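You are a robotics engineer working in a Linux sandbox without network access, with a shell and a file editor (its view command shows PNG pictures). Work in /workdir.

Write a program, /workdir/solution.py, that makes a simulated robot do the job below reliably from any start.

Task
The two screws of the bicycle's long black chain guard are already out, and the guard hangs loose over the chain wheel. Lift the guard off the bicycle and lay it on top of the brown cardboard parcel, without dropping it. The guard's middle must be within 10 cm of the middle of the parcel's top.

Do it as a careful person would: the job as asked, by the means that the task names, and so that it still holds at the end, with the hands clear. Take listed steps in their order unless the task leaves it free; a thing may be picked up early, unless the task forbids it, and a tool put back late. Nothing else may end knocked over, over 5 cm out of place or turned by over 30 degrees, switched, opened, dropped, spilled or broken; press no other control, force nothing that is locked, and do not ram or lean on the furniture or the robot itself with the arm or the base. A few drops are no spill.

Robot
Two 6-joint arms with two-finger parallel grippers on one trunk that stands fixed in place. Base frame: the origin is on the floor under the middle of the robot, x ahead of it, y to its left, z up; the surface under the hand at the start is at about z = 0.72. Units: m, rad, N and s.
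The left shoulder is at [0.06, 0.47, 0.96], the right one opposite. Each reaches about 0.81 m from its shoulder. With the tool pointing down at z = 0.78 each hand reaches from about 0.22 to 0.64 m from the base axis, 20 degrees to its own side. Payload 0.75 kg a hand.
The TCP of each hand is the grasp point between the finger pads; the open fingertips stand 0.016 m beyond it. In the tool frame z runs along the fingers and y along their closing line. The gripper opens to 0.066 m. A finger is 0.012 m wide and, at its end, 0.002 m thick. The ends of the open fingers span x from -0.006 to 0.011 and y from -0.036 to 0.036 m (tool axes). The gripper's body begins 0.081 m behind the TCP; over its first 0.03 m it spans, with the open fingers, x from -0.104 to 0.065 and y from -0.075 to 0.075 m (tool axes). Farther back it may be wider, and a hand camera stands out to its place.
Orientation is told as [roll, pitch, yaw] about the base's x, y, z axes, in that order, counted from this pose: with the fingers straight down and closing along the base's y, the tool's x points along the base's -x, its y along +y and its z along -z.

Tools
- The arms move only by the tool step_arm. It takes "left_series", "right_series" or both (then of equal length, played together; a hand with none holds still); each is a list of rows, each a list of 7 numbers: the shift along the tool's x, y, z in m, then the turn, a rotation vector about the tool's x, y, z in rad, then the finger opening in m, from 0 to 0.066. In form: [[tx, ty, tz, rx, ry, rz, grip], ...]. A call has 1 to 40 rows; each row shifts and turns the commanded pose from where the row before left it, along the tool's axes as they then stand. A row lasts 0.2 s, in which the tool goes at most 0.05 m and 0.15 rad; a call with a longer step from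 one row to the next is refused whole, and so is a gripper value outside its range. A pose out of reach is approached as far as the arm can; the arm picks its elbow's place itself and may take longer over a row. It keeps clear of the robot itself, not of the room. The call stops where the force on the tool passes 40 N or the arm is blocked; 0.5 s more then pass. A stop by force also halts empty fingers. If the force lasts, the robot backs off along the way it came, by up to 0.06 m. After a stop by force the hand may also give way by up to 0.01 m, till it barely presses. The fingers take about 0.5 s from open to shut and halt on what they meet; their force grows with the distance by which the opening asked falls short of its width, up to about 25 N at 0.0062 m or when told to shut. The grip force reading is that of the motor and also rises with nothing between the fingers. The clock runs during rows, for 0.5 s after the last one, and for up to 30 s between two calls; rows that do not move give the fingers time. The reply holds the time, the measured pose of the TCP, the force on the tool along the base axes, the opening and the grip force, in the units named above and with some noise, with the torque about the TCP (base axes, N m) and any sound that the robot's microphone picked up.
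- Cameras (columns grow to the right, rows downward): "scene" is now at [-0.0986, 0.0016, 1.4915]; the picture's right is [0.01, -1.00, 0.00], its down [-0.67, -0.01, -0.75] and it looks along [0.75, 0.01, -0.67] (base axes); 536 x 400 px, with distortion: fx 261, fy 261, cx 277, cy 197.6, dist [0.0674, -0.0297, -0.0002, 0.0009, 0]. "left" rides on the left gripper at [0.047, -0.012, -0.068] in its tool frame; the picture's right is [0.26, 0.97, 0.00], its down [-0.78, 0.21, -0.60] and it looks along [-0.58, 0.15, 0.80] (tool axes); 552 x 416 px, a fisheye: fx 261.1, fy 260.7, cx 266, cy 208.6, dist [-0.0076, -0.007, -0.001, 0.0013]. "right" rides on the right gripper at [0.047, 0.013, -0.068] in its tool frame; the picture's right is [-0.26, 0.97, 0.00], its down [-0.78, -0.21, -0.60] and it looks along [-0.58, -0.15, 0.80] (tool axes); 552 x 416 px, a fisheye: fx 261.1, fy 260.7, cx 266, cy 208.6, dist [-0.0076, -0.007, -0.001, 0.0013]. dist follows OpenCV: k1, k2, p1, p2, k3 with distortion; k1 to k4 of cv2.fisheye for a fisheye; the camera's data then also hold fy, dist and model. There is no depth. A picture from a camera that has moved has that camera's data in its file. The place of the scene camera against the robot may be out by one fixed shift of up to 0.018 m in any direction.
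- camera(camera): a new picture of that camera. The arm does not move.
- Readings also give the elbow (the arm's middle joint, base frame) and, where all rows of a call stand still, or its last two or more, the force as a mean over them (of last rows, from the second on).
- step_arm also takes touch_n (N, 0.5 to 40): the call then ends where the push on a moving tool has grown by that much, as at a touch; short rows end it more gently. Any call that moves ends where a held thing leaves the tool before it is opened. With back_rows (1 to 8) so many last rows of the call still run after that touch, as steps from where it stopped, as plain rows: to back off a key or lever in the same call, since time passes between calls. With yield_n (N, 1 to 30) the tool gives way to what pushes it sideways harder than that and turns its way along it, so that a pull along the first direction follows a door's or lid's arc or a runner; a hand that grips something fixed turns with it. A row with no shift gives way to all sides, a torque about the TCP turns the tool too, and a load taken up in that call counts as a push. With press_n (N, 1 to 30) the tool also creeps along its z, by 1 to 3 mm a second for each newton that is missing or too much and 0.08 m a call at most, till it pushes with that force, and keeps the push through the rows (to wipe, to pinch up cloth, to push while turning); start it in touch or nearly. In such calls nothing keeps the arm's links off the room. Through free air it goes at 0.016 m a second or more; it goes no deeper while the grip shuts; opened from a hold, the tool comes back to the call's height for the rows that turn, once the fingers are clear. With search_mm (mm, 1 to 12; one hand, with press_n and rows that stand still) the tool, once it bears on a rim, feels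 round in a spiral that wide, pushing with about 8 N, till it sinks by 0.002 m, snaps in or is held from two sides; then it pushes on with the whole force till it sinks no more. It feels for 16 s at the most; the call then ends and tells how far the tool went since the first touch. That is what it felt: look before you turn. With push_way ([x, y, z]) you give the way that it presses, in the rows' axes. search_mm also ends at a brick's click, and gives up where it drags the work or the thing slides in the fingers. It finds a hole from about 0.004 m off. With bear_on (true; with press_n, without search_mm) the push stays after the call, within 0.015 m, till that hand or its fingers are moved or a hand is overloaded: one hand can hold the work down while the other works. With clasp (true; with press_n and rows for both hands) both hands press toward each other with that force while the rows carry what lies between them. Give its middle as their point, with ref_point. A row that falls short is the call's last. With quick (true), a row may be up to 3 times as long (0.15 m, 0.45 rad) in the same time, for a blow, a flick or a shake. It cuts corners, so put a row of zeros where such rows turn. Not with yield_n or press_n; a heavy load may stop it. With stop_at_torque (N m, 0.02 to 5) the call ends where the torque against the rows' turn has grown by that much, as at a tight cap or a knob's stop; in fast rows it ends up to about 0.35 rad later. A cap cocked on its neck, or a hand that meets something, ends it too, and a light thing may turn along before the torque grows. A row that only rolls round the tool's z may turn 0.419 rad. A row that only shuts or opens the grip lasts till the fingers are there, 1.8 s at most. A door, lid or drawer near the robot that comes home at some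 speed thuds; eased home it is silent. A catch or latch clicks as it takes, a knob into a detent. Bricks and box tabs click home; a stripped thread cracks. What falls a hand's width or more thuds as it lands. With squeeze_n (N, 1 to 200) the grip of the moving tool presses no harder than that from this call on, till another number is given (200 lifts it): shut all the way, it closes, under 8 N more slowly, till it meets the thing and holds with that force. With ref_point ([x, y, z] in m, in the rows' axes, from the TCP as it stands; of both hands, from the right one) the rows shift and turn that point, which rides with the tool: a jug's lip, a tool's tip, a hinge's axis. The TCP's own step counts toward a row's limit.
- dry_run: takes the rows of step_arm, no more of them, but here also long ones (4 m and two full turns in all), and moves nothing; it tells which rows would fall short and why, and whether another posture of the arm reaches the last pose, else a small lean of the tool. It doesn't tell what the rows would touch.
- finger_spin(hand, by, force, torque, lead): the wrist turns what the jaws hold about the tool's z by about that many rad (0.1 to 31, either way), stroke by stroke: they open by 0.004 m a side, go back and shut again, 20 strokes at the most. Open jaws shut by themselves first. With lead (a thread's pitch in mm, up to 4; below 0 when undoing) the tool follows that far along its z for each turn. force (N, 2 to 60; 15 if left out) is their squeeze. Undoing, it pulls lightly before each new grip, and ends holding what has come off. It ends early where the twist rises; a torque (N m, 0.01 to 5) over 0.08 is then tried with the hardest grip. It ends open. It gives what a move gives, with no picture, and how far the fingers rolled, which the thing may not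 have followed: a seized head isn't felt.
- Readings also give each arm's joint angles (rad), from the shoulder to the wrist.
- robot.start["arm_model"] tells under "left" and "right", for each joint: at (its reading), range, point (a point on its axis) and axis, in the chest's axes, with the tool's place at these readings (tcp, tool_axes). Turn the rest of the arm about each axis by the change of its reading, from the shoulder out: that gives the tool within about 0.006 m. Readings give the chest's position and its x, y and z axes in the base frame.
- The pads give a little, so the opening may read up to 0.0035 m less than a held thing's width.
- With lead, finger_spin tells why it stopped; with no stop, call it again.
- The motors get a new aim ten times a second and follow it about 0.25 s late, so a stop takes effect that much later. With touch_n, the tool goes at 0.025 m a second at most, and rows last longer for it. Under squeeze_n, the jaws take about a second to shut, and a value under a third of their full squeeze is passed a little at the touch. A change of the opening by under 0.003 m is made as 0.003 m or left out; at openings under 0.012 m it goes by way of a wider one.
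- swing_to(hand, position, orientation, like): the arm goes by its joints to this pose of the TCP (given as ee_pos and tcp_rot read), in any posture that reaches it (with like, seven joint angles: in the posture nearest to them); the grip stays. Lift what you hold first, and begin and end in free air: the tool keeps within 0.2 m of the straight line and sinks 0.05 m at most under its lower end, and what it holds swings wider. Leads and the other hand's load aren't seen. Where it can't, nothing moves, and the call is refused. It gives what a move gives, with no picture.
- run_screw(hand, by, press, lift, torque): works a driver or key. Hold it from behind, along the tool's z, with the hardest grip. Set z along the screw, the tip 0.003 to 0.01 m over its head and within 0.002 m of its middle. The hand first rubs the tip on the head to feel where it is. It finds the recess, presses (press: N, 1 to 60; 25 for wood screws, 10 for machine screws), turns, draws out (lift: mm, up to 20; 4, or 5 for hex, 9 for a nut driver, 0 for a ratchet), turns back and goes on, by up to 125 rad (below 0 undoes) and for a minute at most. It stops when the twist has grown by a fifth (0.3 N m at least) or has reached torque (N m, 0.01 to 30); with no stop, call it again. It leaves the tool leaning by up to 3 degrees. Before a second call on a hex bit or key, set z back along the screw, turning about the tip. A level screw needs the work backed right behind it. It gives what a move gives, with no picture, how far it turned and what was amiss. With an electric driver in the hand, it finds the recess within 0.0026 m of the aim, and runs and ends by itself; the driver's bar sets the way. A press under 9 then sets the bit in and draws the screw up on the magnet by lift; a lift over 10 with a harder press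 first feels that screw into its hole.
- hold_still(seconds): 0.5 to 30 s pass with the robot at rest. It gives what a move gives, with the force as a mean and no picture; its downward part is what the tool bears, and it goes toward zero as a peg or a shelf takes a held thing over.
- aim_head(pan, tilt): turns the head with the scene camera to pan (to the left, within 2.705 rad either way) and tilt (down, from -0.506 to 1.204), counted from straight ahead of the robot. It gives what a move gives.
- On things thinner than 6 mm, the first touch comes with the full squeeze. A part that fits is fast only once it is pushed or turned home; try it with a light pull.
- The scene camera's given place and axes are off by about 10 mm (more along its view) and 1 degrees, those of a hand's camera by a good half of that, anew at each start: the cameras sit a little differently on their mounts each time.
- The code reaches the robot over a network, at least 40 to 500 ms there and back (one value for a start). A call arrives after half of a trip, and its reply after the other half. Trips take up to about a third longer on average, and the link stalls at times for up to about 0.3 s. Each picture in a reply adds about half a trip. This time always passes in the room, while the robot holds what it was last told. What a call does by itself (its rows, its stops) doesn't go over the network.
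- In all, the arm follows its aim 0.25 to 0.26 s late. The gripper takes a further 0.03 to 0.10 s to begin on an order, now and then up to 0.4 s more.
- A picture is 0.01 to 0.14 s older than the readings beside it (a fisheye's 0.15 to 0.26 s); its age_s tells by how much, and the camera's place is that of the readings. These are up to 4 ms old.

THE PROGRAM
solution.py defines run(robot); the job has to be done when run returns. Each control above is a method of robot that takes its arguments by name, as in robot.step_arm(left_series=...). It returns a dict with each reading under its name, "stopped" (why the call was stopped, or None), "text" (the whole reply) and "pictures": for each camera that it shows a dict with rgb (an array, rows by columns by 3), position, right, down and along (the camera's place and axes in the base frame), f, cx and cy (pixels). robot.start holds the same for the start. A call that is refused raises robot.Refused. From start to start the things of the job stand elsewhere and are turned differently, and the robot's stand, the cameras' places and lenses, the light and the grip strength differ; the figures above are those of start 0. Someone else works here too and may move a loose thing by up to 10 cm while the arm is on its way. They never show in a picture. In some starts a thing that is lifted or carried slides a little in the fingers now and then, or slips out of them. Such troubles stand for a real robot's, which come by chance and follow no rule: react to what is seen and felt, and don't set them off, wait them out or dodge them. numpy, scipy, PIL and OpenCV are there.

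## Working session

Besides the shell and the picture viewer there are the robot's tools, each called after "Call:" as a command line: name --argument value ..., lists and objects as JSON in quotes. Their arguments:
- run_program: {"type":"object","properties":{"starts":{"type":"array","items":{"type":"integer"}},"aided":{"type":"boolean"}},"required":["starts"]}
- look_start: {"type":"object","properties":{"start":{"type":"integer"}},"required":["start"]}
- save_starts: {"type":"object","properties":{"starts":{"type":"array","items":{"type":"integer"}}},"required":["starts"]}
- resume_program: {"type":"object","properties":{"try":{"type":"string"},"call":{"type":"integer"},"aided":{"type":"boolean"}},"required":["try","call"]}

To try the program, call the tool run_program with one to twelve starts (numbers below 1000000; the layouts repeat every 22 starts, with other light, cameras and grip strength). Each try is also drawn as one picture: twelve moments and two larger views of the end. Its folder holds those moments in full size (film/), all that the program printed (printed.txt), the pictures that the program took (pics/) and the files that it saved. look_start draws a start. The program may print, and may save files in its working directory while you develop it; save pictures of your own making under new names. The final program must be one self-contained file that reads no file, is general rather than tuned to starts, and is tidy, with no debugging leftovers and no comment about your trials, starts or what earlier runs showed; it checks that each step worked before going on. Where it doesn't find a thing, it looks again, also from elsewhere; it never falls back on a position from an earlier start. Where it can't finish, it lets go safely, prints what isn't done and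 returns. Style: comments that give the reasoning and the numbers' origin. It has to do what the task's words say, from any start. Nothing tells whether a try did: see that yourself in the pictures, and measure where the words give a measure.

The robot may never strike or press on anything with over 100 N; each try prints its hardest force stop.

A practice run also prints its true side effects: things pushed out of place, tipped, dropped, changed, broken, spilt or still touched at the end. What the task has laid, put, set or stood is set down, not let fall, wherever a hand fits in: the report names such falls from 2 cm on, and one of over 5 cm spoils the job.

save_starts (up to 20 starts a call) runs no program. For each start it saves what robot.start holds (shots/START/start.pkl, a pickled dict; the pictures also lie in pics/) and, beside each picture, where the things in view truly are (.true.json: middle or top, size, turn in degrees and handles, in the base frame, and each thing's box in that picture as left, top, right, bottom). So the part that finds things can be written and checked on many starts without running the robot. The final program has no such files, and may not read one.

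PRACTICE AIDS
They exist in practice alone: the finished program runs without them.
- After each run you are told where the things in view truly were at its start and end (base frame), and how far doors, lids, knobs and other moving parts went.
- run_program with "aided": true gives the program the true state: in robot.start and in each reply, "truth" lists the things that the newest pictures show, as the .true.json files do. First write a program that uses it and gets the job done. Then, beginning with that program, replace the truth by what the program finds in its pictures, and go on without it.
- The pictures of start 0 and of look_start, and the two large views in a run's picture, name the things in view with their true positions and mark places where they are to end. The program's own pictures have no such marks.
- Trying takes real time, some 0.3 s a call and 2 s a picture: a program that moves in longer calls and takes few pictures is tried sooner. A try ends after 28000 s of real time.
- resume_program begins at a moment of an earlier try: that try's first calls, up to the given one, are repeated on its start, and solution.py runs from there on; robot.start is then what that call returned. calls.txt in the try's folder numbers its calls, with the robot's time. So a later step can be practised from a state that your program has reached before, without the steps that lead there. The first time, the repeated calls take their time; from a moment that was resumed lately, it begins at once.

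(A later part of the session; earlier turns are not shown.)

```bash
cd /workdir/dev; cat p8_job.py; cat dbgrun.py; cat mk.sh
```

```text
# ---------------------------------------------------------------- the job

class Job:
    """What is known of the scene, and the steps that change it."""

    HEAD = np.array([-0.1, 0, 1.49])
    # How far a pose may be out (m, rad): as the head sees it, and as a hand camera last did.
    ROUGH, FINE = [0.018] * 3 + [0.05] * 3, [0.003] * 3 + [0.01] * 3

    # Room to leave on the way (m): the first covers the cameras' and the arm's 15 mm each.
    MARGINS = 0.033, 0.022, 0.012

    def __init__(self, robot):
        self.robot = robot
        self.hands = [Hand(robot, side) for side in HANDS]
        self.bicycle = self.parcel = self.guard = None
        self.crank = Bicycle.PEDAL
        self.holder = self.family = self.held = None    # who has the guard, how, and its pose there
        self.before = None                              # a picture with the guard still hanging
        self.offset = np.zeros(3)                       # the head camera's error, once it is known

    def other(self, hand):
        return self.hands[hand is self.hands[0]]

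    def load(self, hand):
        balls = hand.arm.gripper(hand.width)
        return np.vstack([balls, GUARD.balls(self.held)]) if hand is self.holder else balls

    def bulk(self, hand):
        return np.column_stack(hand.arm.balls(hand.q, self.load(hand)))

    def room(self, hand=None, parcel=True):
        """The obstacles for a hand; with no hand, only those that stay where they are."""
        balls = [BICYCLE.balls(self.bicycle, self.crank)]
        if hand:
            balls += [self.bulk(self.other(hand))] + ([] if self.holder else [GUARD.balls(self.guard)])
        return Room(np.vstack(balls), [PARCEL.box(self.parcel)] if parcel else [])

    def hangs(self):
        """Whether the guard is upright at the chain wheel."""
        there = inverse(self.bicycle @ Bicycle.HANGING) @ self.guard
        return not self.holder and np.linalg.norm(there[:3, 3]) < 0.08 and there[1, 1] > 0.8

    def laid(self):
        """Whether the guard lies on the parcel; 8 of the 10 cm allowed leave room for error."""
        there, eye = inverse(self.parcel) @ self.guard, apply(inverse(self.parcel), self.HEAD)
        # The head is least sure of distance, so the middle is taken 1 cm above the top instead.
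        middle = eye + (there[:3, 3] - eye) * (0.01 - eye[2]) / (there[2, 3] - eye[2])
        return np.linalg.norm(middle[:2]) < 0.08 and abs(there[2, 3]) < 0.045 and abs(there[2, 2]) > 0.8

    # ---- looking

    def overview(self, towards=None):
        """A head-camera picture with the robot itself masked."""
        if towards is not None:
            x, y, z = towards - self.HEAD
            self.robot.aim_head(pan=float(np.arctan2(y, x)), tilt=float(min(np.arctan2(-z, np.hypot(x, y)), 1.1)))
        view = View(self.robot.camera(camera="scene")["pictures"]["scene"])
        view.place = shifted(view.place, self.offset)
        for hand in self.hands:
            view.hide_balls(self.bulk(hand) + [0, 0, 0, 0.015])
        view.hide(np.array([[x, y, 0.9] for x in (0.02, 0.17) for y in np.linspace(-0.58, 0.58, 9)]), 3)
        return view

    def close_view(self, hand):
        view = hand.look()
        other = self.other(hand)
        view.hide_balls(np.column_stack(other.arm.balls(other.q, other.arm.gripper(other.width))) + [0, 0, 0, 0.004])
        return view

    def bicycle_moved(self, view):
        """Looks for the bicycle. Returns whether it is not where it was."""
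        seen = find_bicycle(view, self.bicycle)
        if seen is self.bicycle:
            return False
        if self.guard is not None and self.hangs():
            self.guard = seen @ Bicycle.HANGING
        self.bicycle, self.before = seen, None
        return True

    def survey(self):
        """Finds the bicycle, the parcel and the loose guard, turning the head if need be."""
        parcel, found = None, []
        first = None if self.guard is None else self.guard[:3, 3]
        for towards in (first, [0.55, 0, 0.9], [0.45, -0.4, 0.9], [0.45, 0.4, 0.9]):
            view = self.overview(None if towards is None else np.array(towards))
            self.bicycle_moved(view)
            parcel = find_parcel(view) if parcel is None else parcel
            if self.bicycle is not None and parcel is not None:
                found.append((*find_guard(view, self.bicycle, parcel, self.guard, self.before), view))
                if found[-1][0] > 1.38:
                    break
        score, guard, view = max(found, key=lambda find: find[0], default=(0, None, None))
        if score < 1.15:
            raise Setback("the bicycle, the parcel or the guard is not to be seen")
        self.parcel, self.guard = parcel, guard
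        if not self.hangs():        # a falling guard can turn the crank
            view.hide_balls(GUARD.balls(guard) + [0, 0, 0, 0.015])
            self.crank = find_crank(view, self.bicycle, self.crank)
        else:
            self.before = view
        DBG.survey(self, view, score)

    def sight(self, hand, doubt, pivot):
        """Corrects the guard's pose by a hand-camera picture. Returns how far it was out."""
        view, hangs = self.close_view(hand), self.hangs()
        seen, support = align(view, LIT_GUARD if hangs else GUARD, self.guard, doubt, pivot)
        DBG.fit('see', hand, view, seen, support, 'lit' if hangs else 'guard')
        if support < 0.6:
            return np.inf
        error, self.guard = apply(seen, pivot) - apply(self.guard, pivot), seen
        if hangs:       # the hand's measure is good to millimetres, the head's to centimetres
            self.offset, self.before.place = self.offset + error, shifted(self.before.place, error)
            self.bicycle = shifted(self.bicycle, apply(seen, pivot) - apply(self.bicycle @ Bicycle.HANGING, pivot))
        return np.linalg.norm(error)

    def check_hold(self):
        """Measures where the guard sits in the fingers. Returns the picture."""
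        hand = self.holder
        view = self.close_view(hand)
        self.guard = hand.tool @ self.held
        if not hand.holds:
            self.holder = None
            raise Setback("the guard has left the hand")
        # It can slide along the pads and swing about the closing line, but hardly otherwise.
        pivot, line = inverse(self.held)[:3, 3], np.abs(self.held[1, :3])
        doubt = np.r_[0.005 - 0.003 * line, 0.035 + 0.05 * line]
        seen, support = align(view, HELD_GUARD, self.guard, doubt, pivot)
        if support < 0.6:
            fits = [align(view, HELD_GUARD, hand.tool @ pose(turn(angle * Y)) @ self.held, 2 * doubt, pivot, swarm=800)
                    for angle in np.arange(-0.9, 1, 0.3)]
            seen, support = max(fits + [(seen, support + 0.1)], key=lambda fit: fit[1])
        DBG.fit('hold', hand, view, seen, support)
        if support > 0.6:
            self.guard, self.held = seen, inverse(hand.tool) @ seen
        return view

    # ---- moving

    def expect(self, stopped):
        if stopped:
            raise Setback("the arm stopped: " + stopped)

    def route(self, hand, joints):
        """A way round the obstacles to these joint angles, and a pace that suits its width."""
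        room, pace = self.room(hand), Hand.STEADY if hand is self.holder else Hand.FAST
        for margin in () if np.isnan(joints).any() else self.MARGINS:
            way = find_way(hand.arm, room, self.load(hand), hand.q, joints, margin)
            if way is not None:
                return way, pace
            pace = 2 * Hand.SLOW
        raise Setback("there is no free way for the arm")

    def travel(self, hand, joints, watchful=False):
        """Takes a hand to these joint angles; if watchful, with an eye on the bicycle."""
        for attempt in range(4):
            start, (way, pace) = hand.tool, self.route(hand, joints)
            for leg in np.array_split(way[1:], min(3, len(way) - 1) if watchful else 1):
                stopped = hand.follow(leg, 1.5 * Hand.SLOW if attempt else pace)
                if watchful and self.bicycle_moved(self.overview()):
                    raise Setback("the bicycle has been moved")
                if stopped:
                    break
            if not hand.dragged(stopped, start, attempt):
                break
        self.expect(stopped)

    def withdraw(self, hand):
        """Opens an empty hand, draws it back along its fingers and takes it to its first place."""
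        if np.abs(hand.q - hand.home).max() > 0.1:
            if hand.opening == 0:
                hand.grip(self.family.opening)
            if self.room(hand).clearance(hand.arm, hand.q, self.load(hand)) < 0.02:
                hand.slide(backed(hand.tool, 0.07), 2 * Hand.SLOW)
            self.travel(hand, hand.home)

    def grasp(self, hand, family, number, doubt):
        """Closes in on the guard under the hand camera's eye and takes hold of it."""
        tool, (first, *later) = family.tools[number], family.looks[:, number]
        hand.grip(family.opening)
        self.travel(hand, hand.arm.solve(self.guard @ first), watchful=not self.holder)
        for _ in range(4):
            out = self.sight(hand, doubt, tool[:3, 3])
            if out < 0.012:
                break
            doubt = doubt if np.isinf(out) else np.multiply(self.FINE, 2)
            self.expect(hand.settle(backed(self.guard @ first, 0.02 * np.isinf(out))))
        else:
            raise Setback("the guard is not where the hand expected it")
        for look in later:
            self.expect(hand.settle(self.guard @ look))
            # Only beside the chain wheel is it so tight that each of these looks has to succeed.
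            if self.sight(hand, self.FINE, tool[:3, 3]) > 0.012 and family is EDGE:
                raise Setback("the guard is not where the hand expected it")
        self.expect(hand.settle(self.guard @ tool))
        self.family = family
        hand.grip(0, 15 if self.hangs() else 200)
        if not family.widths[0] < hand.width < family.widths[1]:
            raise Setback("the fingers missed the guard")
        self.holder, self.held = hand, family.held[number]

    def place(self, hand, family, held, width, start, haste=1):
        """The best way to lay the guard down from the posture `start`: (cost, tool pose)."""
        joints, costs = rate_places(hand.arm, self.room(parcel=False), self.parcel, family, held, width)
        costs = costs + haste * effort(start, joints)
        if not np.isfinite(costs).any():
            return np.inf, None
        return costs.min(), hand.arm.links(joints[costs.argmin()])[0]

    def relay(self, hand):
        """What it costs this hand to pass the guard on and have the other one lay it down."""
        other = self.other(hand)
        return 1.8 + self.place(other, BELLY, BELLY.held[BELLY.costs.argmin()], 0.003, other.q)[0]

    def parcel_moved(self):
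        """Looks at the parcel again. Returns whether it is not where it was."""
        view = self.overview(self.parcel[:3, 3])
        seen = find_parcel(view)
        DBG.fit('parcel', None, view, seen if seen is not None else self.parcel, seen is not None, 'parcel')
        if seen is None:
            return False
        moved, self.parcel = np.linalg.norm(seen[:2, 3] - self.parcel[:2, 3]) > 0.025, seen
        return moved

    # ---- the steps

    def pick(self):
        """Takes the guard with the hand that does it best, the way to the parcel counted in."""
        options, hangs, room = [], self.hangs(), self.room()
        out = unhooking(self.guard, self.bicycle) if hangs else [0.03 * Z]
        relays = {hand: self.relay(hand) for hand in self.hands}
        for hand, family in product(self.hands, [EDGE] if hangs else [FLANGE, BELLY]):
            tools = self.guard @ family.tools
            joints = hand.arm.solve(tools)
            stages = np.stack([*self.guard @ family.looks, tools, *(shifted(tools, by) for by in out)])
            costs = family.costs + 0.5 * effort(hand.q, joints) + rate_way_in(hand.arm, self.room(hand), stages, -0.008, 0.02)
            if not hangs:       # the fingertips need room too; the head's centimetre is allowed for
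                tips = room.gap(apply(tools, [[0.003, side * family.opening / 2, 0.017] for side in (1, -1)]))
                costs += tight(tips.min(1) + max(TABLE - apply(self.guard, GUARD.body)[:, 2].min(), 0), -0.008, 0.005)
            # Grasps that differ in posture are weighed for as long as one could still win.
            while costs.min() + 0.5 < min((option[0] for option in options), default=np.inf):
                number = costs.argmin()
                later, _ = self.place(hand, family, family.held[number], 0.03, joints[number])
                options.append((costs[number] + 0.5 * min(later, relays[hand], 20), hand, family, number))
                costs[np.abs(joints - joints[number]).max(1) < 0.25] = np.inf
        if not options:
            raise Setback("no hand can get at the guard")
        _, hand, family, number = min(options, key=lambda option: option[0])
        DBG.say('pick', hand.side, 'EFB'[[EDGE, FLANGE, BELLY].index(family)], number, np.round([o[0] for o in options], 1))
        self.grasp(hand, family, number, self.ROUGH)
        if hangs:
            self.unhook(hand)
        else:
            self.lift(hand)

    def lift(self, hand):
        """Raises a guard that was lying: straight up, or aslant where that gains room."""
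        self.expect(hand.slide(shifted(hand.tool, 0.03 * Z), Hand.SLOW))
        goals = shifted(hand.tool, [[x, y, 0.03] for x, y in product((0, -0.06, 0.06), repeat=2)])
        gaps = self.room(hand).clearance(hand.arm, hand.arm.solve(goals), self.load(hand))
        self.expect(hand.slide(goals[np.minimum(gaps, 0.035).argmax()], 2 * Hand.SLOW))

    def unhook(self, hand):
        """Lifts the guard off the bicycle, the tool keeping its attitude."""
        grasped = hand.tool
        *rising, ahead, top, away = shifted(grasped, unhooking(self.guard, self.bicycle))
        for goal in rising:     # the light grip lets the guard pivot while its nose is held down
            stopped = hand.slide(goal, Hand.SLOW)
            DBG.step(self, hand, goal, stopped)
        hand.grip(0)
        stopped = hand.slide(ahead, Hand.SLOW)
        DBG.step(self, hand, ahead, stopped)
        for more in np.outer([0, 0.008, 0.016], self.bicycle[:3, 0]):
            stopped = hand.slide(shifted(top, more), Hand.SLOW)
            DBG.step(self, hand, shifted(top, more), stopped)
            # Held by the bicycle it sits askew in the fingers; once free, they shut to its 30 mm.
            if hand.width < 0.033:
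                stopped = hand.slide(shifted(away, more), Hand.SLOW)
                DBG.step(self, hand, shifted(away, more), stopped)
                if not stopped:
                    return
                break
        hand.slide(rising[1], Hand.SLOW)
        hand.slide(grasped, Hand.SLOW)
        self.holder = None
        raise Setback("the guard did not come free")

    def hand_over(self):
        """Passes the guard in mid-air to the other hand, which takes it by the belly."""
        giver, taker, family = self.holder, self.other(self.holder), self.family
        cost, joints, number = best_meeting(giver, taker, self.room(), self.bicycle, self.held)
        if np.isinf(cost):
            raise Setback("the hands cannot meet")
        DBG.say('meet', round(cost, 1), number, np.round(giver.arm.links(joints)[0] @ self.held, 2)[:3].T.tolist())
        self.travel(giver, joints)
        self.check_hold()
        self.grasp(taker, BELLY, number, [0.012] * 3 + [0.08] * 3)
        giver.grip(family.opening)
        self.expect(giver.slide(backed(giver.tool, 0.07), 2 * Hand.SLOW))
        self.check_hold()
        self.withdraw(giver)

    def carry(self):
        """Brings the guard over the parcel; the other hand takes over if it does that far better."""
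        hand = self.holder
        cost, goal = self.place(hand, self.family, self.held, hand.width, hand.q)
        DBG.say('cost', round(cost, 1))
        if self.family is not BELLY and cost > self.relay(hand):
            self.hand_over()
            return self.carry()
        if goal is None:
            raise Setback("the parcel is out of reach")
        DBG.place(self, goal, cost)
        self.travel(hand, hand.arm.solve(shifted(goal, HOVER * Z)))

    def lay(self):
        """Carries the guard over the parcel, sets it down and slips the fingers out."""
        self.check_hold()
        self.parcel_moved()
        for _ in range(3):
            self.carry()
            if not self.parcel_moved():
                break
        hand, view = self.holder, self.check_hold()
        # Where guard and fingers leave an edge in sight, the hand camera places it more exactly.
        view.hide_balls(GUARD.balls(self.guard) + [0, 0, 0, 0.008])
        seen, support = align(view, PARCEL, self.parcel, [0.012, 0.012, 0.006, 0.04, 0.04, 0.05],
                              apply(inverse(self.parcel), hand.tool[:3, 3]))
        DBG.fit('parcel', hand, view, seen, support, 'parcel')
        self.parcel = seen if support > 0.6 else self.parcel
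        cost, goal = self.place(hand, self.family, self.held, hand.width, hand.q, haste=4)
        if goal is None:
            raise Setback("the parcel is out of reach")
        DBG.place(self, goal, cost)
        self.travel(hand, hand.arm.solve(shifted(goal, 0.04 * Z)))
        self.expect(hand.settle(shifted(goal, 0.025 * Z)))
        stopped = hand.slide(shifted(goal, -0.004 * Z), Hand.SLOW)
        DBG.step(self, hand, goal, stopped)
        self.guard, self.holder, hand.opening = hand.tool @ self.held, None, self.family.opening
        for goal in leaving(hand.tool, self.family, hand.width):
            stopped = hand.slide(goal, Hand.SLOW)
            DBG.step(self, hand, goal, stopped)
        hand.slide(shifted(hand.tool, 0.08 * Z), Hand.STEADY)
        DBG.step(self, hand, hand.tool, None)

    def advance(self):
        """One round from whatever state things are in. Returns whether the job is done."""
        if self.bicycle is not None:
            self.bicycle_moved(self.overview())
        for hand in self.hands:
            if hand is not self.holder:
                self.withdraw(hand)
        if not self.holder:
            self.survey()
            if self.laid():
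                return True
            self.pick()
        self.lay()
        return False

    def give_up(self):
        """Lowers a guard that is still held until it meets something, lets go and draws back."""
        hand, self.holder = self.holder, None
        if hand:
            hand.send(shifted(hand.aim, -np.outer(np.arange(0, hand.tool[2, 3] - TABLE, 0.01), Z)), touch_n=15)
            self.guard = hand.tool @ self.held
        for hand in self.hands:
            self.withdraw(hand)


def run(robot):
    job = Job(robot)
    for _ in range(DBG.ROUNDS):
        try:
            if job.advance():
                print("The guard lies on the parcel.")
                return
        except (Setback, robot.Refused) as why:
            print("Setback:", why)
            DBG.say("SETBACK", why)
    try:
        job.give_up()
    except (Setback, robot.Refused) as why:
        print("A hand stays where it is:", why)
    print("Not done: the guard was not seen lying on the parcel.")
import pickle
def note(*a):
    with open('dbg.txt','a') as f: print(*a,file=f)
class DBG:
    LOG=[];ROUNDS=6
    @staticmethod
    def survey(job,v,score):
        DBG.LOG.append(('survey',v.lens,v.place,v.usable,job.guard,'guard'));pickle.dump(DBG.LOG,open('log.pkl','wb'))
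        note(f'[{len(DBG.LOG)-1}] survey',np.round(1000*job.guard[:3,3]).astype(int),np.round(1000*job.parcel[:2,3]).astype(int),f's{score:.2f} z{job.guard[2,2]:.2f} cr{np.degrees(job.crank):.0f}')
    @staticmethod
    def say(*a): note(*[str(x)[:110] for x in a])
    @staticmethod
    def fit(tag,hand,v,N,s,m='guard'):
        DBG.LOG.append((tag,v.lens,v.place,v.usable,N,m));pickle.dump(DBG.LOG,open('log.pkl','wb'))
        o=f'[{len(DBG.LOG)-1}] {tag} {s:.2f}'
        if m!='parcel' and hand:
            I=inverse(hand.tool)@N;T=inverse(I)
            o+=f' '+','.join(f'{1000*x:.0f}' for x in T[:3,3])+(' z'+','.join(f'{100*x:.0f}' for x in T[:3,2]) if tag=='hold' else '')
        else: o+=f' {np.round(N[:3,3],3)} tilt{np.degrees(np.arccos(min(N[2,2],1))):.0f}'
        note(o)
    @staticmethod
    def place(job,T,c):
        g=inverse(job.parcel)@T@job.held;note(f'place c{c:.1f} at{np.round(1000*g[:3,3]).astype(int)} roll{np.degrees(np.arccos(np.clip(g[2,2],-1,1))):.0f} yaw{np.degrees(np.arctan2(g[1,0],g[0,0])):.0f}')
    @staticmethod
    def truth(job):
        if 'truth' in job.robot.start:
            g={t['name']:t for t in job.robot.camera(camera='scene')['truth']}.get('chain guard',{});note('   truth',g.get('centre'),g.get('yaw'),g.get('tilt'),g.get('foot_top_z'))
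    @staticmethod
    def variant(V):
        import os,re
        k=int(re.findall(r'start(\d+)',os.getcwd())[-1])//22;note('variant',V[k%len(V)]);return V[k%len(V)]
    @staticmethod
    def step(job,hand,goal,stopped):
        o=f" {stopped[:60] if stopped else ''}{np.round(1000*(hand.tool[:3,3]-goal[:3,3])).astype(int)} {np.round(np.degrees(turn_of(hand.tool[:3,:3]@goal[:3,:3].T))).astype(int)} w{hand.width*1000:.0f}"
        if 'truth' in job.robot.start:
            t={t['name']:t for t in job.robot.camera(camera='scene')['truth']};g=t.get('chain guard')
            if g: o+=f" {np.round(1000*np.array(g['centre'])).astype(int)} {g['yaw']:.0f} {g['tilt']} {g['foot_top_z']} cr{t.get('pedal crank',{}).get('now')}"
        note(o)
cd /workdir/dev; cat p1_geom.py p2_view.py p3_models.py p3b_models.py p4_arm.py p5_find.py p6_hand.py p7_plan.py p8_job.py "$@" > ../solution.py
```

```bash
cd /workdir/dev; cat p6_hand.py p7_plan.py
```

```text
# ---------------------------------------------------------------- moving a hand

class Setback(Exception):
    """A step did not work out; the job looks again and goes on from what it then sees."""


class Hand:
    """One arm with its gripper and camera, moved by joint paths that are sent as tool rows."""

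    # Friction lets each joint's command swing this far (rad) before the joint turns back;
    # measured in free air. At the shoulder that is 2 cm at the tool, so it is fed forward.
    PLAY = np.array([0.004, 0.036, 0.011, 0.003, 0.006, 0.003])
    FAST, STEADY, SLOW = 0.035, 0.02, 0.005     # m per row: empty, carrying, near things
    OPEN = 0.066

    def __init__(self, robot, side):
        self.robot, self.side, self.arm = robot, side, Arm(side)
        self.read(robot.start)
        self.aim, self.opening, self.home = self.tool, self.width, self.q
        self.bias, self.slack = np.zeros(6), np.zeros(6)
        # The camera sits up to 12 mm off its stated place; the fingers in view show where.
        view = View(robot.start["pictures"][side])
        self.stated = view.place = inverse(self.tool) @ view.place
        fingers, support = align(view, Fingers(self.width), np.eye(4),
                                 [0.005, 0.004, 0.005, 0.006, 0.006, 0.006], view.eye, swarm=800)
        self.mount = inverse(fingers) @ self.stated if support > 0.5 else self.stated

    def read(self, reply):
        turned = Rotation.from_euler("xyz", reply[self.side + "_tcp_rot"]).as_matrix()
        self.tool = pose(turned @ DOWN, reply[self.side + "_ee_pos"])
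        self.q = np.delete(np.array(reply[self.side + "_joint angles"], float), 2)   # 2 is a dummy
        self.width, self.reply = reply[self.side + "_grip_width"], reply

    @property
    def holds(self):
        """Whether the shut fingers have anything between them; the bare plate reads 2.7 mm."""
        return self.opening == 0 and self.width > 0.0012

    def send(self, aims, **options):
        """Commands these tool poses, a row each. Returns why the robot stopped, or None."""
        rows, at = [], self.aim
        for aim in aims:
            step = inverse(at) @ aim
            spin, shift = turn_of(step[:3, :3]), step[:3, 3]
            parts = int(max(np.linalg.norm(shift) / 0.049, np.linalg.norm(spin) / 0.149)) + 1
            rows += [[*map(float, shift @ turn(spin * i / parts) / parts), *map(float, spin / parts),
                      float(self.opening)] for i in range(parts)]
            at = aim
        for first in range(0, len(rows), 40):
            self.read(self.robot.step_arm(**{self.side + "_series": rows[first:first + 40]}, **options))
            if self.reply["stopped"]:
                # A stop makes the measured pose the commanded one.
                self.aim, self.bias, self.slack = self.tool, np.zeros(6), np.zeros(6)
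                return self.reply["stopped"]
        self.aim = at
        return None

    def follow(self, corners, pace):
        """Runs a joint path from here, easing in and out. Returns why it stopped, or None."""
        before, corners = self.q, [self.q, *corners]
        path = np.vstack([between(a, b, 0.01) for a, b in zip(corners, corners[1:])])
        tools = self.arm.links(path)[0]
        spins = Rotation.from_matrix(np.swapaxes(tools[:-1, :3, :3], 1, 2) @ tools[1:, :3, :3]).magnitude()
        # A turn counts as the sweep of the guard's ends, 0.25 m from the fingers.
        run = np.r_[0, np.cumsum(np.maximum(np.linalg.norm(np.diff(tools[:, :3, 3], axis=0), axis=1),
                                            0.25 * spins) + 1e-9)]
        ticks = np.arange(int(run[-1] / pace) + 2 + 2 * (run[-1] > 0.04))
        speed = np.minimum(np.minimum(ticks + 1, ticks[::-1] + 1) / 3, 1)
        marks = np.cumsum(speed) * run[-1] / speed.sum()
        aims, last = [], before
        for q in np.column_stack([np.interp(marks, run, joint) for joint in path.T]):
            sense = np.clip((q - last) / 0.002, -1, 1)
            self.slack = np.clip(self.slack + sense * self.PLAY, -self.PLAY / 2, self.PLAY / 2)
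            aims.append(self.arm.links(q + self.bias + self.slack)[0])
            last = q
        stopped = self.send(aims)
        if not stopped:
            # What is left is sag under the load; the cap keeps a blocked hand to some 25 N.
            self.bias = np.clip(self.bias + 0.8 * (last - self.q), -0.045, 0.045)
        return stopped

    def slide(self, goal, pace):
        """Moves the tool straight to a pose. Returns why it stopped, or None."""
        for attempt in range(4):
            start, step = self.tool, inverse(self.tool) @ goal
            shares = np.linspace(0, 1, int(np.linalg.norm(step[:3, 3]) / 0.02) + 2)[1:, None]
            way = self.arm.solve(nudged(start, shares * np.r_[step[:3, 3], turn_of(step[:3, :3])], np.zeros(3)))
            if np.isnan(way).any() or np.abs(np.diff([self.q, *way], axis=0)).max() > 1.0:
                return "out of reach"
            stopped = self.follow(way, self.SLOW / 2 if attempt else pace)
            if not self.dragged(stopped, start, attempt):
                break
        return stopped

    def dragged(self, stopped, start, attempt):
        """Whether a stop may be due to friction, which alone reads as up to 40 N in some postures.

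        If so, a slower attempt gets farther; against an obstacle it does not.
        """
        gained = np.linalg.norm(self.tool[:3, 3] - start[:3, 3])
        return bool(stopped) and "force" in stopped and (attempt == 0 or gained > 0.004)

    def settle(self, goal, within=0.002):
        """Like slide, and repeated for as long as that brings the readings nearer."""
        before = np.inf
        while True:
            stopped = self.slide(goal, self.SLOW)
            short = np.linalg.norm(self.tool[:3, 3] - goal[:3, 3])
            if stopped or not within < short < 0.75 * before:
                return stopped
            before = short

    def grip(self, opening, squeeze=200):
        self.opening = opening
        return self.send([self.aim] * 4, squeeze_n=squeeze)

    def look(self):
        """A hand-camera picture, placed by the calibrated mount, with the fingers masked."""
        self.read(self.robot.hold_still(seconds=0.5))       # the picture is up to 0.26 s old
        view = View(self.robot.camera(camera=self.side)["pictures"][self.side])
        view.place = self.tool @ self.mount
        for part in Fingers(self.width).hulls():
            view.hide(apply(self.tool, part), 5)
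        return view


# ---------------------------------------------------------------- choosing grasps and places

def fingers_at(tip, way, line):
    """Both tool poses whose fingers end at `tip`, point this way and close along this line."""
    # The middle of the fingers' ends lies at x = 0.003, z = 0.017 in the tool frame.
    return [pose(axes(way, side * np.asarray(line)), tip) @ pose(position=[-0.003, 0, -0.017])
            for side in (1, -1)]


class Grasps:
    """A family of grasps in the guard's frame. Rows: cost, tools before and after closing."""

    def __init__(self, opening, widths, rolls, side, looks, rows):
        self.opening, self.widths = opening, widths     # going in, and the range once it holds
        self.rolls = np.radians(rolls)                  # at which it lays the guard down
        costs, before, after = zip(*rows)
        self.costs, self.tools = np.repeat(costs, len(before[0])), np.concatenate(before)
        self.held = inverse(np.concatenate(after))
        # On its way in the tool stops to look, (aside, back) by so much: seen from one side of the
        # closing line, the part between the fingers is not edge on.
        line = self.tools[:, :3, 1] * np.sign(self.tools[:, :3, 1] @ side)[:, None]
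        self.looks = np.stack([backed(shifted(self.tools, aside * line), back) for aside, back in looks])


def edge_grasps():
    """One finger on the face and one on the flange's rim, from the flange's side.

    On the bicycle the only room for the inner finger is at x = 0.04, between the chain stay
    and the chain wheel, and only with the hand tilted well off the chain. The camera has to
    look towards the nose: the plain tail does not show where along the guard the hand is.
    """
    rows = []
    for tilt in np.radians([22, 25, 29, 33]):
        for lean in np.radians(np.arange(-60, 41, 4)):
            square = np.array([np.sin(lean), -np.cos(lean), 0])
            way = np.cos(tilt) * square - np.sin(tilt) * Z
            line = -np.cos(tilt) * Z - np.sin(tilt) * np.minimum(square, 0)
            # The inner finger passes the rim at 7 mm and reaches 17 mm beyond it.
            depth = 0.017 / np.cos(lean) ** 0.3
            tip = [0.04, Guard.TOP, Guard.RIM] + axes(way, line) @ [0, -0.022, depth]
            rows.append((((tilt - 0.44) / 0.15) ** 2 + ((lean - 0.2) / 0.8) ** 2, fingers_at(tip, way, line)[:1],
                         fingers_at([0.04, Guard.TOP, 0] + depth * square, square, -Z)[:1]))
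    return Grasps(0.058, (0.024, 0.048), [25, 30, 35, 40], Z, [(0.06, 0.1), (0, 0.055), (0, 0.022)], rows)


def flange_grasps():
    """The flange pinched from the hollow side, 20 of its 30 mm deep."""
    rows = []
    for x in np.arange(-0.02, 0.08, 0.015):
        for lean in np.radians(np.arange(-48, 49, 12)):
            tools = fingers_at([x, Guard.TOP - 0.001, Guard.RIM + 0.02], [np.tan(lean), 0, 1], Y)
            rows.append((((x - Guard.WEIGHT[0]) / 0.05) ** 2 + (lean / 0.9) ** 2, tools, tools))
    return Grasps(0.034, (0.0012, 0.008), [180], Y, [(0.045, 0.11), (0, 0.04)], rows)


def belly_grasps():
    """The plate pinched from its free edge, opposite a hand with the edge grasp.

    In mid-air the fingers go on square and 27 mm deep. Face up on the counter the plate is only
    30 mm above it: the hand has to dip 38 degrees, and gets 20 mm between its fingers.
    """
    rows, edge = [], np.array([Guard.WEIGHT[0], -0.013, Guard.FACE])
    for dip, depth, aside in ((0, 0.027, 0), (np.radians(38), 0.02, 0.006)):
        dipped = pose(about(X, -dip), edge) @ pose(position=aside * Z - edge)
        for lean in np.radians(np.arange(-40, 41, 10)):
            tools = fingers_at(edge + depth * Y, [np.tan(lean), 1, 0], Z)[:1]
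            rows.append(((lean / 0.7) ** 2 + dip, dipped @ tools, tools))
    return Grasps(0.04, (0.0012, 0.02), [210, 220, 230], Z, [(0.06, 0.11), (0.015, 0.05)], rows)


EDGE, FLANGE, BELLY = edge_grasps(), flange_grasps(), belly_grasps()
HOVER = 0.06                        # from here the hand camera sees guard and parcel together


def tight(gap, least, ample):
    """A cost for clearance: none from `ample` on, 2 at `least`, and endless below that."""
    return np.where(gap < least, np.inf, 2 * np.clip((ample - gap) / (ample - least), 0, 1) ** 2)


def effort(start, joints):
    """A cost for the way between two postures."""
    return 0.2 * np.nan_to_num(np.abs(joints - start).sum(-1), nan=np.inf)


def unhooking(guard, bicycle):
    """Shifts of the hand that take the guard off the bicycle, counted from the grasp.

    The plate hangs 20 mm deep behind the crank arm, so it rises in its own plane before it
    comes away. The front bracket holds the nose down until the guard has slid some 15 mm
    forward, and it can only do that once its middle is off the crank's boss.
    """
    ahead, up, away = bicycle[:3, 0], unit(Z - guard[2, 2] * guard[:3, 2]), -bicycle[:3, 1]
    return np.array([[0, 15, 0], [0, 30, 0], [12, 45, 0], [15, 60, 0], [15, 60, 55]]) / 1000 @ [ahead, up, away]


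def rate_way_in(arm, room, stages, least, ample):
    """The cost of going through these stages (a stack of tool poses each) without a stumble."""
    q = arm.solve(stages)
    smooth = np.abs(np.diff(q, axis=0)).max((0, -1)) < 0.9
    q[:, ~smooth] = np.nan
    return 2 * arm.strain(q).max(0) + tight(room.clearance(arm, q, Arm.BODY).min(0), least, ample)


def resting_poses(family, held, opening):
    """Poses of the guard, in the parcel's frame, at which it or a finger just meets the top.

    Face down it lies flat. Face up it rests like a roof on rim and belly, 22 degrees aslant;
    a hand at the flange needs more slant, for its rail to clear the box. The cost is mainly
    the distance from the middle, and how far the guard still has to sink when it is let go.
    """
    fingers = apply(inverse(held), np.vstack(Fingers(opening).hulls()))
    points, spots, poses, costs = np.vstack([GUARD.body, fingers]), np.arange(-0.06, 0.061, 0.02), [], []
    for roll in family.rolls:
        T = standing(spots, spots, np.radians(np.arange(0, 360, 12)), pose(about(X, roll)))
        at = apply(T, points)
        T[:, 2, 3] = -np.where((np.abs(at[..., :2]) < Parcel.HALF).all(-1), at[..., 2], 1).min(1)
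        weight, middle = apply(T, Guard.WEIGHT), T[:, :3, 3]
        if roll > np.pi / 2:        # it will turn flat about the flange's corner
            middle = apply(T, [0, Guard.TOP, Guard.FACE]) - Guard.TOP * unit(T[:, :3, 1] * [1, 1, 0])
        off = np.linalg.norm(middle[:, :2], axis=1)
        good = (off < 0.061) & (np.abs(weight) < [*Parcel.HALF - 0.04, 0.032]).all(1)
        poses.append(T[good])
        costs.append(((off / 0.04) ** 2 + (weight[:, 2] / 0.025) ** 2 + 0.5 * T[:, 1, 0] ** 2)[good])
    return np.concatenate(poses), np.concatenate(costs)


def leaving(tool, family, width):
    """Tool poses on the way out from a guard that has been laid down; the fingers open first.

    Held from the side, the guard lies on the lower pad, which would drag it along. So that
    finger stays put while the other opens, tips up to 50 degrees, steeper than the guard can
    cling, and then slides out level.
    """
    if family is FLANGE:
        return np.stack([tool, backed(tool, 0.02), backed(tool, 0.05)])
    up = tool[..., :3, 1] * np.sign(tool[..., 2:3, 1])
    tip = apply(tool, np.array([0.003, 0, 0.017])) - width / 2 * up
    opened = shifted(tool, (family.opening - width) / 2 * up)
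    R = turn(unit(np.cross(Z, up)) * (np.radians(50) - np.arccos(up[..., 2:])))
    tipped = pose(R, tip - (R @ tip[..., None])[..., 0]) @ opened
    return np.stack([opened, tipped, shifted(tipped, -0.035 * unit(up * [1, 1, 0]))])


def rate_places(arm, room, parcel, family, held, opening):
    """Joint angles that lay the guard on the parcel, and their costs. The room lacks the parcel."""
    poses, costs = resting_poses(family, held, opening)
    tools = parcel @ poses @ inverse(held)
    q = arm.solve(np.concatenate([[shifted(tools, HOVER * Z), tools], leaving(tools, family, opening)]))
    body = (box_gap(apply(tools, Arm.BODY[:, :3]), *PARCEL.box(parcel)) - Arm.BODY[:, 3]).min(1)
    costs = costs + 2 * arm.strain(q).max(0) + tight(body, 0, 0.015)
    good = np.isfinite(costs) & (np.abs(np.diff(q, axis=0)).max((0, 2)) < 0.9)
    gap = np.minimum(room.clearance(arm, q[:2, good], np.vstack([Arm.BODY, GUARD.balls(held)])).min(0),
                     room.clearance(arm, q[-1, good], Arm.BODY))
    return q[1, good], costs[good] + tight(gap, 0.01, 0.05)


def best_meeting(giver, taker, room, bicycle, held):
    """Where to pass the guard in mid-air: (cost, the giver's joints, the taker's grasp)."""
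    chance, count = np.random.default_rng(0), 12000
    guards = pose(Rotation.random(count, chance).as_matrix(),
                  chance.uniform([0.25, -0.25, 1.0], [0.5, 0.25, 1.35], (count, 3)))
    tools = guards @ inverse(held)
    q = giver.arm.solve(np.stack([tools, backed(tools, 0.07)]))
    # Over the counter, which ends some 0.4 m from the bicycle, rather than over the floor.
    outside = np.maximum(-apply(inverse(bicycle), guards[:, :3, 3])[:, 1] - 0.27, 0)
    costs = 2 * giver.arm.strain(q).max(0) + effort(giver.q, q[0]) + (outside / 0.1) ** 2
    good = np.argsort(costs)[:600]
    gap = room.clearance(giver.arm, q[0, good], np.vstack([Arm.BODY, GUARD.balls(held)]))
    square = np.abs(BELLY.tools[:, 2, 2]) < 0.01
    stages = guards[good, None] @ np.stack([*BELLY.looks, BELLY.tools])[:, None, square]
    costs = ((costs[good] + tight(gap, 0.035, 0.08))[:, None] + BELLY.costs[square]
             + effort(taker.q, taker.arm.solve(stages[-1])) + rate_way_in(taker.arm, room, stages, 0.035, 0.08))
    best, number = np.unravel_index(costs.argmin(), costs.shape)
    return costs.min(), q[0, good[best]], number
```

```bash
cd /workdir/dev; cat p1_geom.py p3b_models.py; cat mock.py; cat mall.sh; cat vm.py
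```

```text
from itertools import product

import cv2
import numpy as np
from numpy.linalg import inv as inverse
from scipy.ndimage import map_coordinates
from scipy.spatial import cKDTree
from scipy.spatial.transform import Rotation

X, Y, Z = np.eye(3)
HANDS = ("left", "right")
DOWN = np.diag([-1.0, 1, -1])                # tool axes at a read orientation of zero
TABLE = 0.72                                # height of the counter (robot's description)


# ---------------------------------------------------------------- poses (4 x 4 matrices)

def unit(v):
    v = np.asarray(v, float)
    return v / (np.linalg.norm(v, axis=-1, keepdims=True) + 1e-12)


def pose(rotation=np.eye(3), position=(0, 0, 0)):
    """One pose, or a stack of them where either part is a stack."""
    T = np.zeros(np.broadcast_shapes(np.shape(rotation)[:-2], np.shape(position)[:-1]) + (4, 4))
    T[..., :3, :3], T[..., :3, 3], T[..., 3, 3] = rotation, position, 1
    return T


def turn(vector):
    vector = np.asarray(vector, float)
    return Rotation.from_rotvec(vector.reshape(-1, 3)).as_matrix().reshape(vector.shape + (3,))


def turn_of(rotation):
    return Rotation.from_matrix(rotation).as_rotvec()


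def about(axis, angles):
    return turn(np.multiply.outer(angles, axis))


def apply(T, points):
    """Points carried by one pose, or by each pose of a stack."""
    points = np.asarray(points)
    moved = np.atleast_2d(points) @ np.swapaxes(T[..., :3, :3], -1, -2) + T[..., None, :3, 3]
    return moved[..., 0, :] if points.ndim == 1 else moved


def shifted(T, by):
    return pose(T[..., :3, :3], T[..., :3, 3] + by)


def backed(tool, by):
    """The tool drawn back along its fingers."""
    return shifted(tool, -by * tool[..., :3, 2])


def axes(z, y):
    """The rotation with this z axis whose y axis is nearest to y."""
    z = unit(z)
    x = unit(np.cross(y, z))
    return np.column_stack([x, np.cross(z, x), z])


def nudged(T, steps, pivot):
    """T after steps (shift, turn about pivot), all in T's own axes; one step or a stack."""
    steps = np.asarray(steps)
    R = turn(steps[..., 3:])
    return T @ pose(R, steps[..., :3] + pivot - R @ pivot)


def along(corners, step):
    """Evenly spaced points on a polyline, and the direction at each."""
    corners = np.asarray(corners, float)
    legs = np.diff(corners, axis=0)
    run = np.r_[0, np.cumsum(np.linalg.norm(legs, axis=1))]
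    count = max(1, round(run[-1] / step))
    at = (np.arange(count) + 0.5) * run[-1] / count
    points = np.column_stack([np.interp(at, run, c) for c in corners.T])
    return points, unit(legs[np.searchsorted(run, at) - 1])



def arc(centre, axis, radius, first=0, last=360):
    """Corners of an upright ring; angles in degrees, counted upward from the forward side."""
    ahead = unit(np.cross(axis, Z))
    angles = np.radians(np.linspace(first, last, round((last - first) / 10) + 1))[:, None]
    return centre + radius * (np.cos(angles) * ahead + np.sin(angles) * np.cross(ahead, unit(axis)))


class Bicycle:
    """The bicycle on its stand as tubes (corners, radius), measured in rectified pictures.

    Its frame lies on the floor under the crank axle: x forward, y to the rider's left, z up.
    """

    REAR, CRANK, FRONT = np.array([[-0.5, 0, 1.112], [0, 0, 1.058], [0.618, -0.04, 1.063]])
    STEERED = [0.61, 0.75, 0.27]                # the front axle
    # Unscrewed, the guard drops onto the crank's boss: tail 25 degrees down, top leaning out.
    HANGING = pose(axes([0.094, -0.957, -0.276], [-0.409, -0.289, 0.866]), [-0.126, -0.057, 1.022])
    PEDAL = np.radians(221)                     # where the crank then points: back and down
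    PLAIN = [(arc(REAR, Y, 0.327, 195, 345), 0.022),            # rear tyre
             (arc(REAR, Y, 0.338, 0, 180), 0.033),              # and with its mudguard
             (arc(FRONT, STEERED, 0.327, 170, 390), 0.021),     # front tyre
             ([[-0.04, 0, 1.16], [-0.24, 0, 1.68]], 0.015),     # seat tube
             ([[0.09, 0, 1.145], [0.39, 0, 1.43]], 0.015),      # down tube
             ([[-0.48, -0.055, 1.14], [-0.22, -0.02, 1.55]], 0.009)]    # seat stay
    OTHER = [(arc(FRONT, STEERED, 0.34, 30, 170), 0.033),       # front mudguard
             ([[0.09, 0, 1.145], CRANK, [-0.04, 0, 1.16]], 0.018),
             ([[0.618, -0.04, 1.063], [0.52, -0.03, 1.17], [0.42, 0, 1.39]], 0.055),    # fork
             ([[0.42, 0, 1.39], [0.28, 0, 1.72]], 0.035),       # head tube
             ([[0.33, 0, 1.6], [-0.22, 0, 1.62]], 0.016),       # top tube
             ([[0.28, 0, 1.72], [0.17, -0.16, 1.7], [0, -0.07, 1.63]], 0.04),   # handlebar
             ([[-0.87, -0.06, 1.52], [-0.27, -0.06, 1.52]], 0.02),      # rack
             ([[-0.6, -0.07, 1.52], [-0.5, -0.07, 1.112]], 0.01),
             ([[-0.5, -0.085, 1.11], [-0.5, 0.085, 1.11]], 0.04),       # rear hub
             ([[-0.5, -0.075, 1.11], [-0.452, -0.138, 0.73], [-0.452, 0.138, 0.73]], 0.014),   # stand
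             ([[-0.49, -0.05, 1.03], [-0.46, -0.07, 0.78]], 0.025),     # nothing is to go behind it
             ([[0, -0.025, 1.058], [-0.15, -0.032, 1.078], [-0.5, -0.055, 1.112]], 0.011),
             ([[0, -0.047, 1.154], [-0.5, -0.047, 1.15]], 0.006),       # chain
             ([[0, -0.047, 0.96], [-0.5, -0.047, 1.07]], 0.006),
             (arc(CRANK - 0.047 * Y, Y, 0.096), 0.006),                 # chain wheel
             (arc(CRANK - 0.047 * Y, Y, 0.05), 0.006),
             ([[0, -0.08, 1.058], CRANK], 0.018),
             (arc(REAR, Y, 0.23), 0.02), (arc(REAR, Y, 0.13), 0.03),    # spokes
             (arc(FRONT, STEERED, 0.23), 0.02), (arc(FRONT, STEERED, 0.13), 0.03)]

    def __init__(self):
        self.tubes = [(*along(corners, 0.004), radius) for corners, radius in self.PLAIN]
        self.spine = np.vstack([points[::8] for points, _, _ in self.tubes])

    def edges(self, eye):
        """Both silhouettes of the tubes that stand out plainly."""
        strips = []
        for points, ahead, radius in self.tubes:
            out = unit(np.cross(ahead, eye - points))
            strips += [np.stack([points + s * radius * out, ahead, s * out], 1) for s in (1, -1)]
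        return np.concatenate(strips)

    def misfit(self, view, poses):
        return view.bright(apply(poses, self.spine))

    def crank(self, angle):
        """The right crank, 0.178 m long, and its pedal, which hangs level."""
        end = self.CRANK + 0.178 * np.array([np.cos(angle), 0, np.sin(angle)])
        return [([self.CRANK - 0.085 * Y, end - 0.09 * Y], 0.009),
                (end + [[-0.023, -0.12, 0], [-0.023, -0.19, 0], [0.023, -0.19, 0], [0.023, -0.12, 0]], 0.018)]

    def balls(self, T, crank=None):
        """Rows (x, y, z, radius) that cover the bicycle standing at T."""
        tubes = self.PLAIN + self.OTHER + ([] if crank is None else self.crank(crank))
        parts = [(along(corners, 0.006)[0], radius) for corners, radius in tubes]
        return np.vstack([np.column_stack([apply(T, p), np.full(len(p), r)]) for p, r in parts])


class Parcel:
    """The cardboard box, 0.30 x 0.22 x 0.15 m, about the middle of its top."""

    HALF, HEIGHT = np.array([0.15, 0.11]), 0.15

    def __init__(self):
        ring = np.array([[1, 1], [-1, 1], [-1, -1], [1, -1]]) * self.HALF
        self.top = np.column_stack([ring, np.zeros(4)])
        self.corners = np.vstack([self.top, self.top - self.HEIGHT * Z])

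    def box(self, T):
        return shifted(T, -self.HEIGHT / 2 * T[:3, 2]), np.r_[self.HALF, self.HEIGHT / 2]

    def edges(self, eye):
        """The top's four edges, and the foot and outer uprights of the sides in sight."""
        ends = list(zip(self.top, np.roll(self.top, -1, 0)))
        normals = [unit(a + b) for a, b in ends]
        seen = [(eye - a) @ n > 0 for (a, _), n in zip(ends, normals)]
        down, strips = -self.HEIGHT * Z, []
        for i, ((a, b), normal) in enumerate(zip(ends, normals)):
            strips.append(edge_strip([a, b], Z if seen[i] else normal, 0.003))
            if seen[i]:
                strips.append(edge_strip([a + down, b + down], -Z, 0.003))
                strips += [edge_strip([c, c + down], unit(c - d), 0.003) for c, d, hidden in
                           ((a, b, not seen[i - 1]), (b, a, not seen[(i + 1) % 4])) if hidden]
        return np.concatenate(strips)

    def misfit(self, view, poses):
        """Cardboard has to lie just inside the top's edges, and none well outside the box."""
        inner = along(np.vstack([self.top, self.top[:1]]) * 0.88, 0.04)[0]
        cells = view.cell(view.project(apply(poses, inner)))
        return 0.5 * ((1 - view.cardboard[cells]) * view.usable[cells]).mean(-1)


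GUARD, LIT_GUARD, HELD_GUARD = Guard(), Guard(lit=True), Guard(dark=False)
BICYCLE, PARCEL = Bicycle(), Parcel()
import sys,time,os
from bk import *
ns=load('p1_geom.py','p2_view.py','p3_models.py','p3b_models.py','p4_arm.py','p5_find.py','p6_hand.py','p7_plan.py','p8_job.py');globals().update(ns)
class D:
    ROUNDS=1
    say=staticmethod(lambda *a:print(*a,end=' | '));variant=staticmethod(lambda V:V[0])
    fit=step=survey=staticmethod(lambda *a:None)
    @staticmethod
    def place(job,T,c):
        g=inverse(job.parcel)@T@job.held;print(f'place c{c:.1f} off{1000*np.linalg.norm(g[:2,3]):.0f} roll{np.degrees(np.arccos(np.clip(g[2,2],-1,1))):.0f}',end=' | ')
ns['DBG']=D
class Robot:
    def __init__(s,n):
        s.start=pickle.load(open(f'../shots/{n}/start.pkl','rb'));s.r=dict(s.start);s.r['stopped']=None;s.rows=0;s.trace=[]
        s.q={h:np.delete(s.start[h+'_joint angles'],2) for h in HANDS}
        for h in HANDS: s.put(h,s.q[h])
    def put(s,h,q):
        s.q[h]=q;T=Arm(h).links(q)[0];s.r[h+'_ee_pos']=T[:3,3];s.r[h+'_tcp_rot']=Rotation.from_matrix(T[:3,:3]@DOWN).as_euler('xyz');s.r[h+'_joint angles']=np.insert(q,2,0);s.trace.append((h,q))
    def step_arm(s,**k):
        for h in HANDS:
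            for r in k.get(h+'_series',[]):
                a=Arm(h);a.LOW=a.LOW-.15;a.HIGH=a.HIGH+.15
                q=a.solve(a.links(s.q[h])[0]@pose(turn(r[3:6]),r[:3]));s.rows+=1
                if np.isnan(q).any(): print('NAN',end=' ');break
                s.put(h,q);s.r[h+'_grip_width']=r[6] or s.width
        return s.r
    def swing_to(s,hand,like,**k): s.put(hand,np.delete(like,2));print('swing',end=' ');return s.r
    def hold_still(s,**k): return s.r
    def aim_head(s,**k): return s.r
    def camera(s,**k): return s.start
def go(n,move=(0,0)):
    rb=Robot(n);ns['Hand'].PLAY=np.zeros(6);job=ns['Job'](rb);t=time.time();print(n,end=': ');job.survey();job.parcel=shifted(job.parcel,[*move,0])
    class V:
        hide_balls=lambda *a:None
    def hold(): job.guard=job.holder.tool@job.held;return V()
    job.sight=lambda *a:0;job.bicycle_moved=lambda v:False;job.check_hold=hold;job.overview=lambda *a:None
    g0=job.grasp
    def grasp(hand,family,*a): rb.width=.03 if family is ns["EDGE"] else np.mean(family.widths);g0(hand,family,*a)
    job.grasp=grasp;al,fp=ns['align'],ns['find_parcel'];ns['align']=lambda v,m,T,*a,**k:(T,1);ns['find_parcel']=lambda v:None
    try:
        job.pick();job.lay()
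        for h in job.hands: job.withdraw(h)
    except ns['Setback'] as e: print('SETBACK',e,end=' ')
    ns['align'],ns['find_parcel']=al,fp;print('rows',rb.rows,f'{time.time()-t:.0f}s');return job,rb
if __name__=='__main__':
    for n in map(int,sys.argv[1:]): go(n)
export OMP_NUM_THREADS=1; (python3 mock.py 0 1 2 3 4 5 6 7 8 9 10 > /tmp/a.txt 2>&1 &  python3 mock.py 11 12 13 14 15 16 17 18 19 20 21 > /tmp/b.txt 2>&1; wait); cat /tmp/a.txt /tmp/b.txt | sed 's/\[\[.*\]\]//; s/pick left/L/; s/pick right/R/; s/place //g' | cut -c1-200
from data import *
import sys,glob
ims=[]
for a in sys.argv[1:]:
    r,s,idx=a.split(':');L=pickle.load(open(f'../runs/{int(r):03d}_start{s}/log.pkl','rb'))
    for i in map(int,idx.split(',')):
        h,lens,place,us,N=L[i][:5];v=View(lens);v.place=place;m=L[i][5] if len(L[i])>5 else 'guard';m={'guard':GUARD,'lit':LIT_GUARD,'parcel':PARCEL,'bike':BICYCLE}[m]
        ims.append(draw(v,[(apply(N,m.edges(apply(inverse(N),v.eye))[::2,0]),(0,255,0))] if N is not None else [],mask=False,text=f'{s}:{i} {h if isinstance(h,str) else ""}'))
save(mont(ims,min(3,len(ims)),(520,392)))
```

```bash
cd /workdir; ls runs/042_start293 runs/042_start293/film | head -40; cat runs/042_start293/dbg.txt; cat runs/042_start293/calls.txt | head -40; ls shots/7 shots/7/pics
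```

```text
runs/042_start293:
calls.txt
dbg.txt
film
film.png
log.pkl
pics
printed.txt
solution.py

runs/042_start293/film:
00_0s.png
01_13s.png
02_24s.png
03_35s.png
04_44s.png
05_60s.png
06_68s.png
07_92s.png
08_109s.png
09_136s.png
10_147s.png
11_173s.png
[0] survey [ 618  172 1031] [ 683 -159] s2.00 z-0.29 cr221
pick left E 49 [4.7 5.1 5.9 7.3]
SETBACK the arm stopped: stopped in row 7 (left hand): the force on the tool passed its limit at 40 N (the readings ar
[1] survey [ 616  158 1029] [ 681 -161] s2.00 z-0.30 cr221
pick left E 50 [5.  5.3]
SETBACK the bicycle has been moved
[2] survey [ 622  139 1031] [ 682 -160] s2.00 z-0.29 cr221
pick left E 50 [5.9 7.2 7.8]
[3] see 0.86 -9,117,125
[4] see 0.82 -7,91,100
[5] see 0.77 15,83,25
[6] see 0.73 33,61,13
 [  1   2 -12] [0 1 0] w41
 [-4 -8 -5] [ 0  1 -1] w35
 [-6 -9 -9] [ 2  1 -2] w34
 stopped in row 6 (left hand): the force on the tool passed i[ -7  -7 -23] [ 3  2 -1] w34
 stopped in row 5 (left hand): the force on the tool passed i[-12  -4 -22] [ 4  2 -2] w34
 stopped in row 5 (left hand): the force on the tool passed i[-18  -3 -22] [ 6  3 -2] w33
 stopped in row 7 (left hand): the force on the tool passed i[ 17  29 -24] [ 7  3 -1] w32
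SETBACK the guard did not come free
SETBACK the arm stopped: stopped in row 13 (left hand): the arm was blocked (hand on something outside); the commanded
SETBACK the arm stopped: stopped in row 10 (left hand): the arm was blocked (hand on something outside); the commanded
SETBACK the arm stopped: stopped in row 10 (left hand): the arm was blocked (hand on something outside); the commanded
1 1.3 s camera
2 7.6 s step_arm
3 9.6 s step_arm
4 9.7 s camera
5 13.3 s step_arm
6 13.4 s camera
7 16.7 s step_arm
8 16.8 s camera
9 17.2 s camera
10 19.7 s step_arm
11 23.7 s step_arm
12 26.7 s step_arm
13 28.7 s step_arm
14 29.9 s aim_head
15 29.9 s camera
16 33.1 s step_arm
17 35.4 s step_arm
18 35.5 s camera
19 38.7 s step_arm
20 38.8 s camera
21 44.1 s step_arm
22 44.2 s camera
23 46.8 s camera
24 49.9 s step_arm
25 51.5 s step_arm
26 52.6 s aim_head
27 52.7 s camera
28 56.0 s step_arm
29 60.2 s step_arm
30 60.3 s camera
31 63.8 s step_arm
32 63.8 s camera
33 67.7 s step_arm
34 67.8 s camera
35 69.2 s hold_still
36 69.3 s camera
37 72.4 s step_arm
38 73.4 s step_arm
39 74.5 s hold_still
40 74.5 s camera
shots/7:
pics
start.pkl

shots/7/pics:
000_left.json
000_left.png
000_left.true.json
000_right.json
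000_right.png
000_right.true.json
000_scene.json
000_scene.png
000_scene.true.json
```

Call:
look_start --start 7

```text
t: 0.0
left_ee_pos: [0.2894, 0.4121, 0.7583]
left_tcp_rot: [0.003, 0.01, -0.002]
left_contact_force: [-0.2, 0.8, -0.5]
left_ft_torque: [0.03, 0.04, 0.02]
left_grip_width: 0.0659
left_finger_force: 0.1
left_joint angles: [0.248, 0.241, 0.0, 2.527, 0.0, 0.386, 0.244]
left_elbow: [0.1861, 0.438, 1.2371]
right_ee_pos: [0.3002, -0.4697, 1.1586]
right_tcp_rot: [0.002, 0.005, 0.0]
right_contact_force: [0.0, 0.2, 0.4]
right_ft_torque: [0.02, 0.01, -0.01]
right_grip_width: 0.0659
right_finger_force: 0.0
right_joint angles: [0.0, -0.337, 0.0, 1.583, 0.002, 1.901, 0.0]
right_elbow: [0.017, -0.47, 1.2629]
chest position: [0.0001, -0.0, 0.96]
chest axes: [[1.0, 0.0, 0.0], [0.0, 1.0, 0.0], [0.0, 0.0, 1.0]]
head pan, tilt: [0.197, 0.649]
pictures: runs/043_start7/pics/000_scene.png, runs/043_start7/pics/000_right.png, runs/043_start7/pics/000_left.png
```

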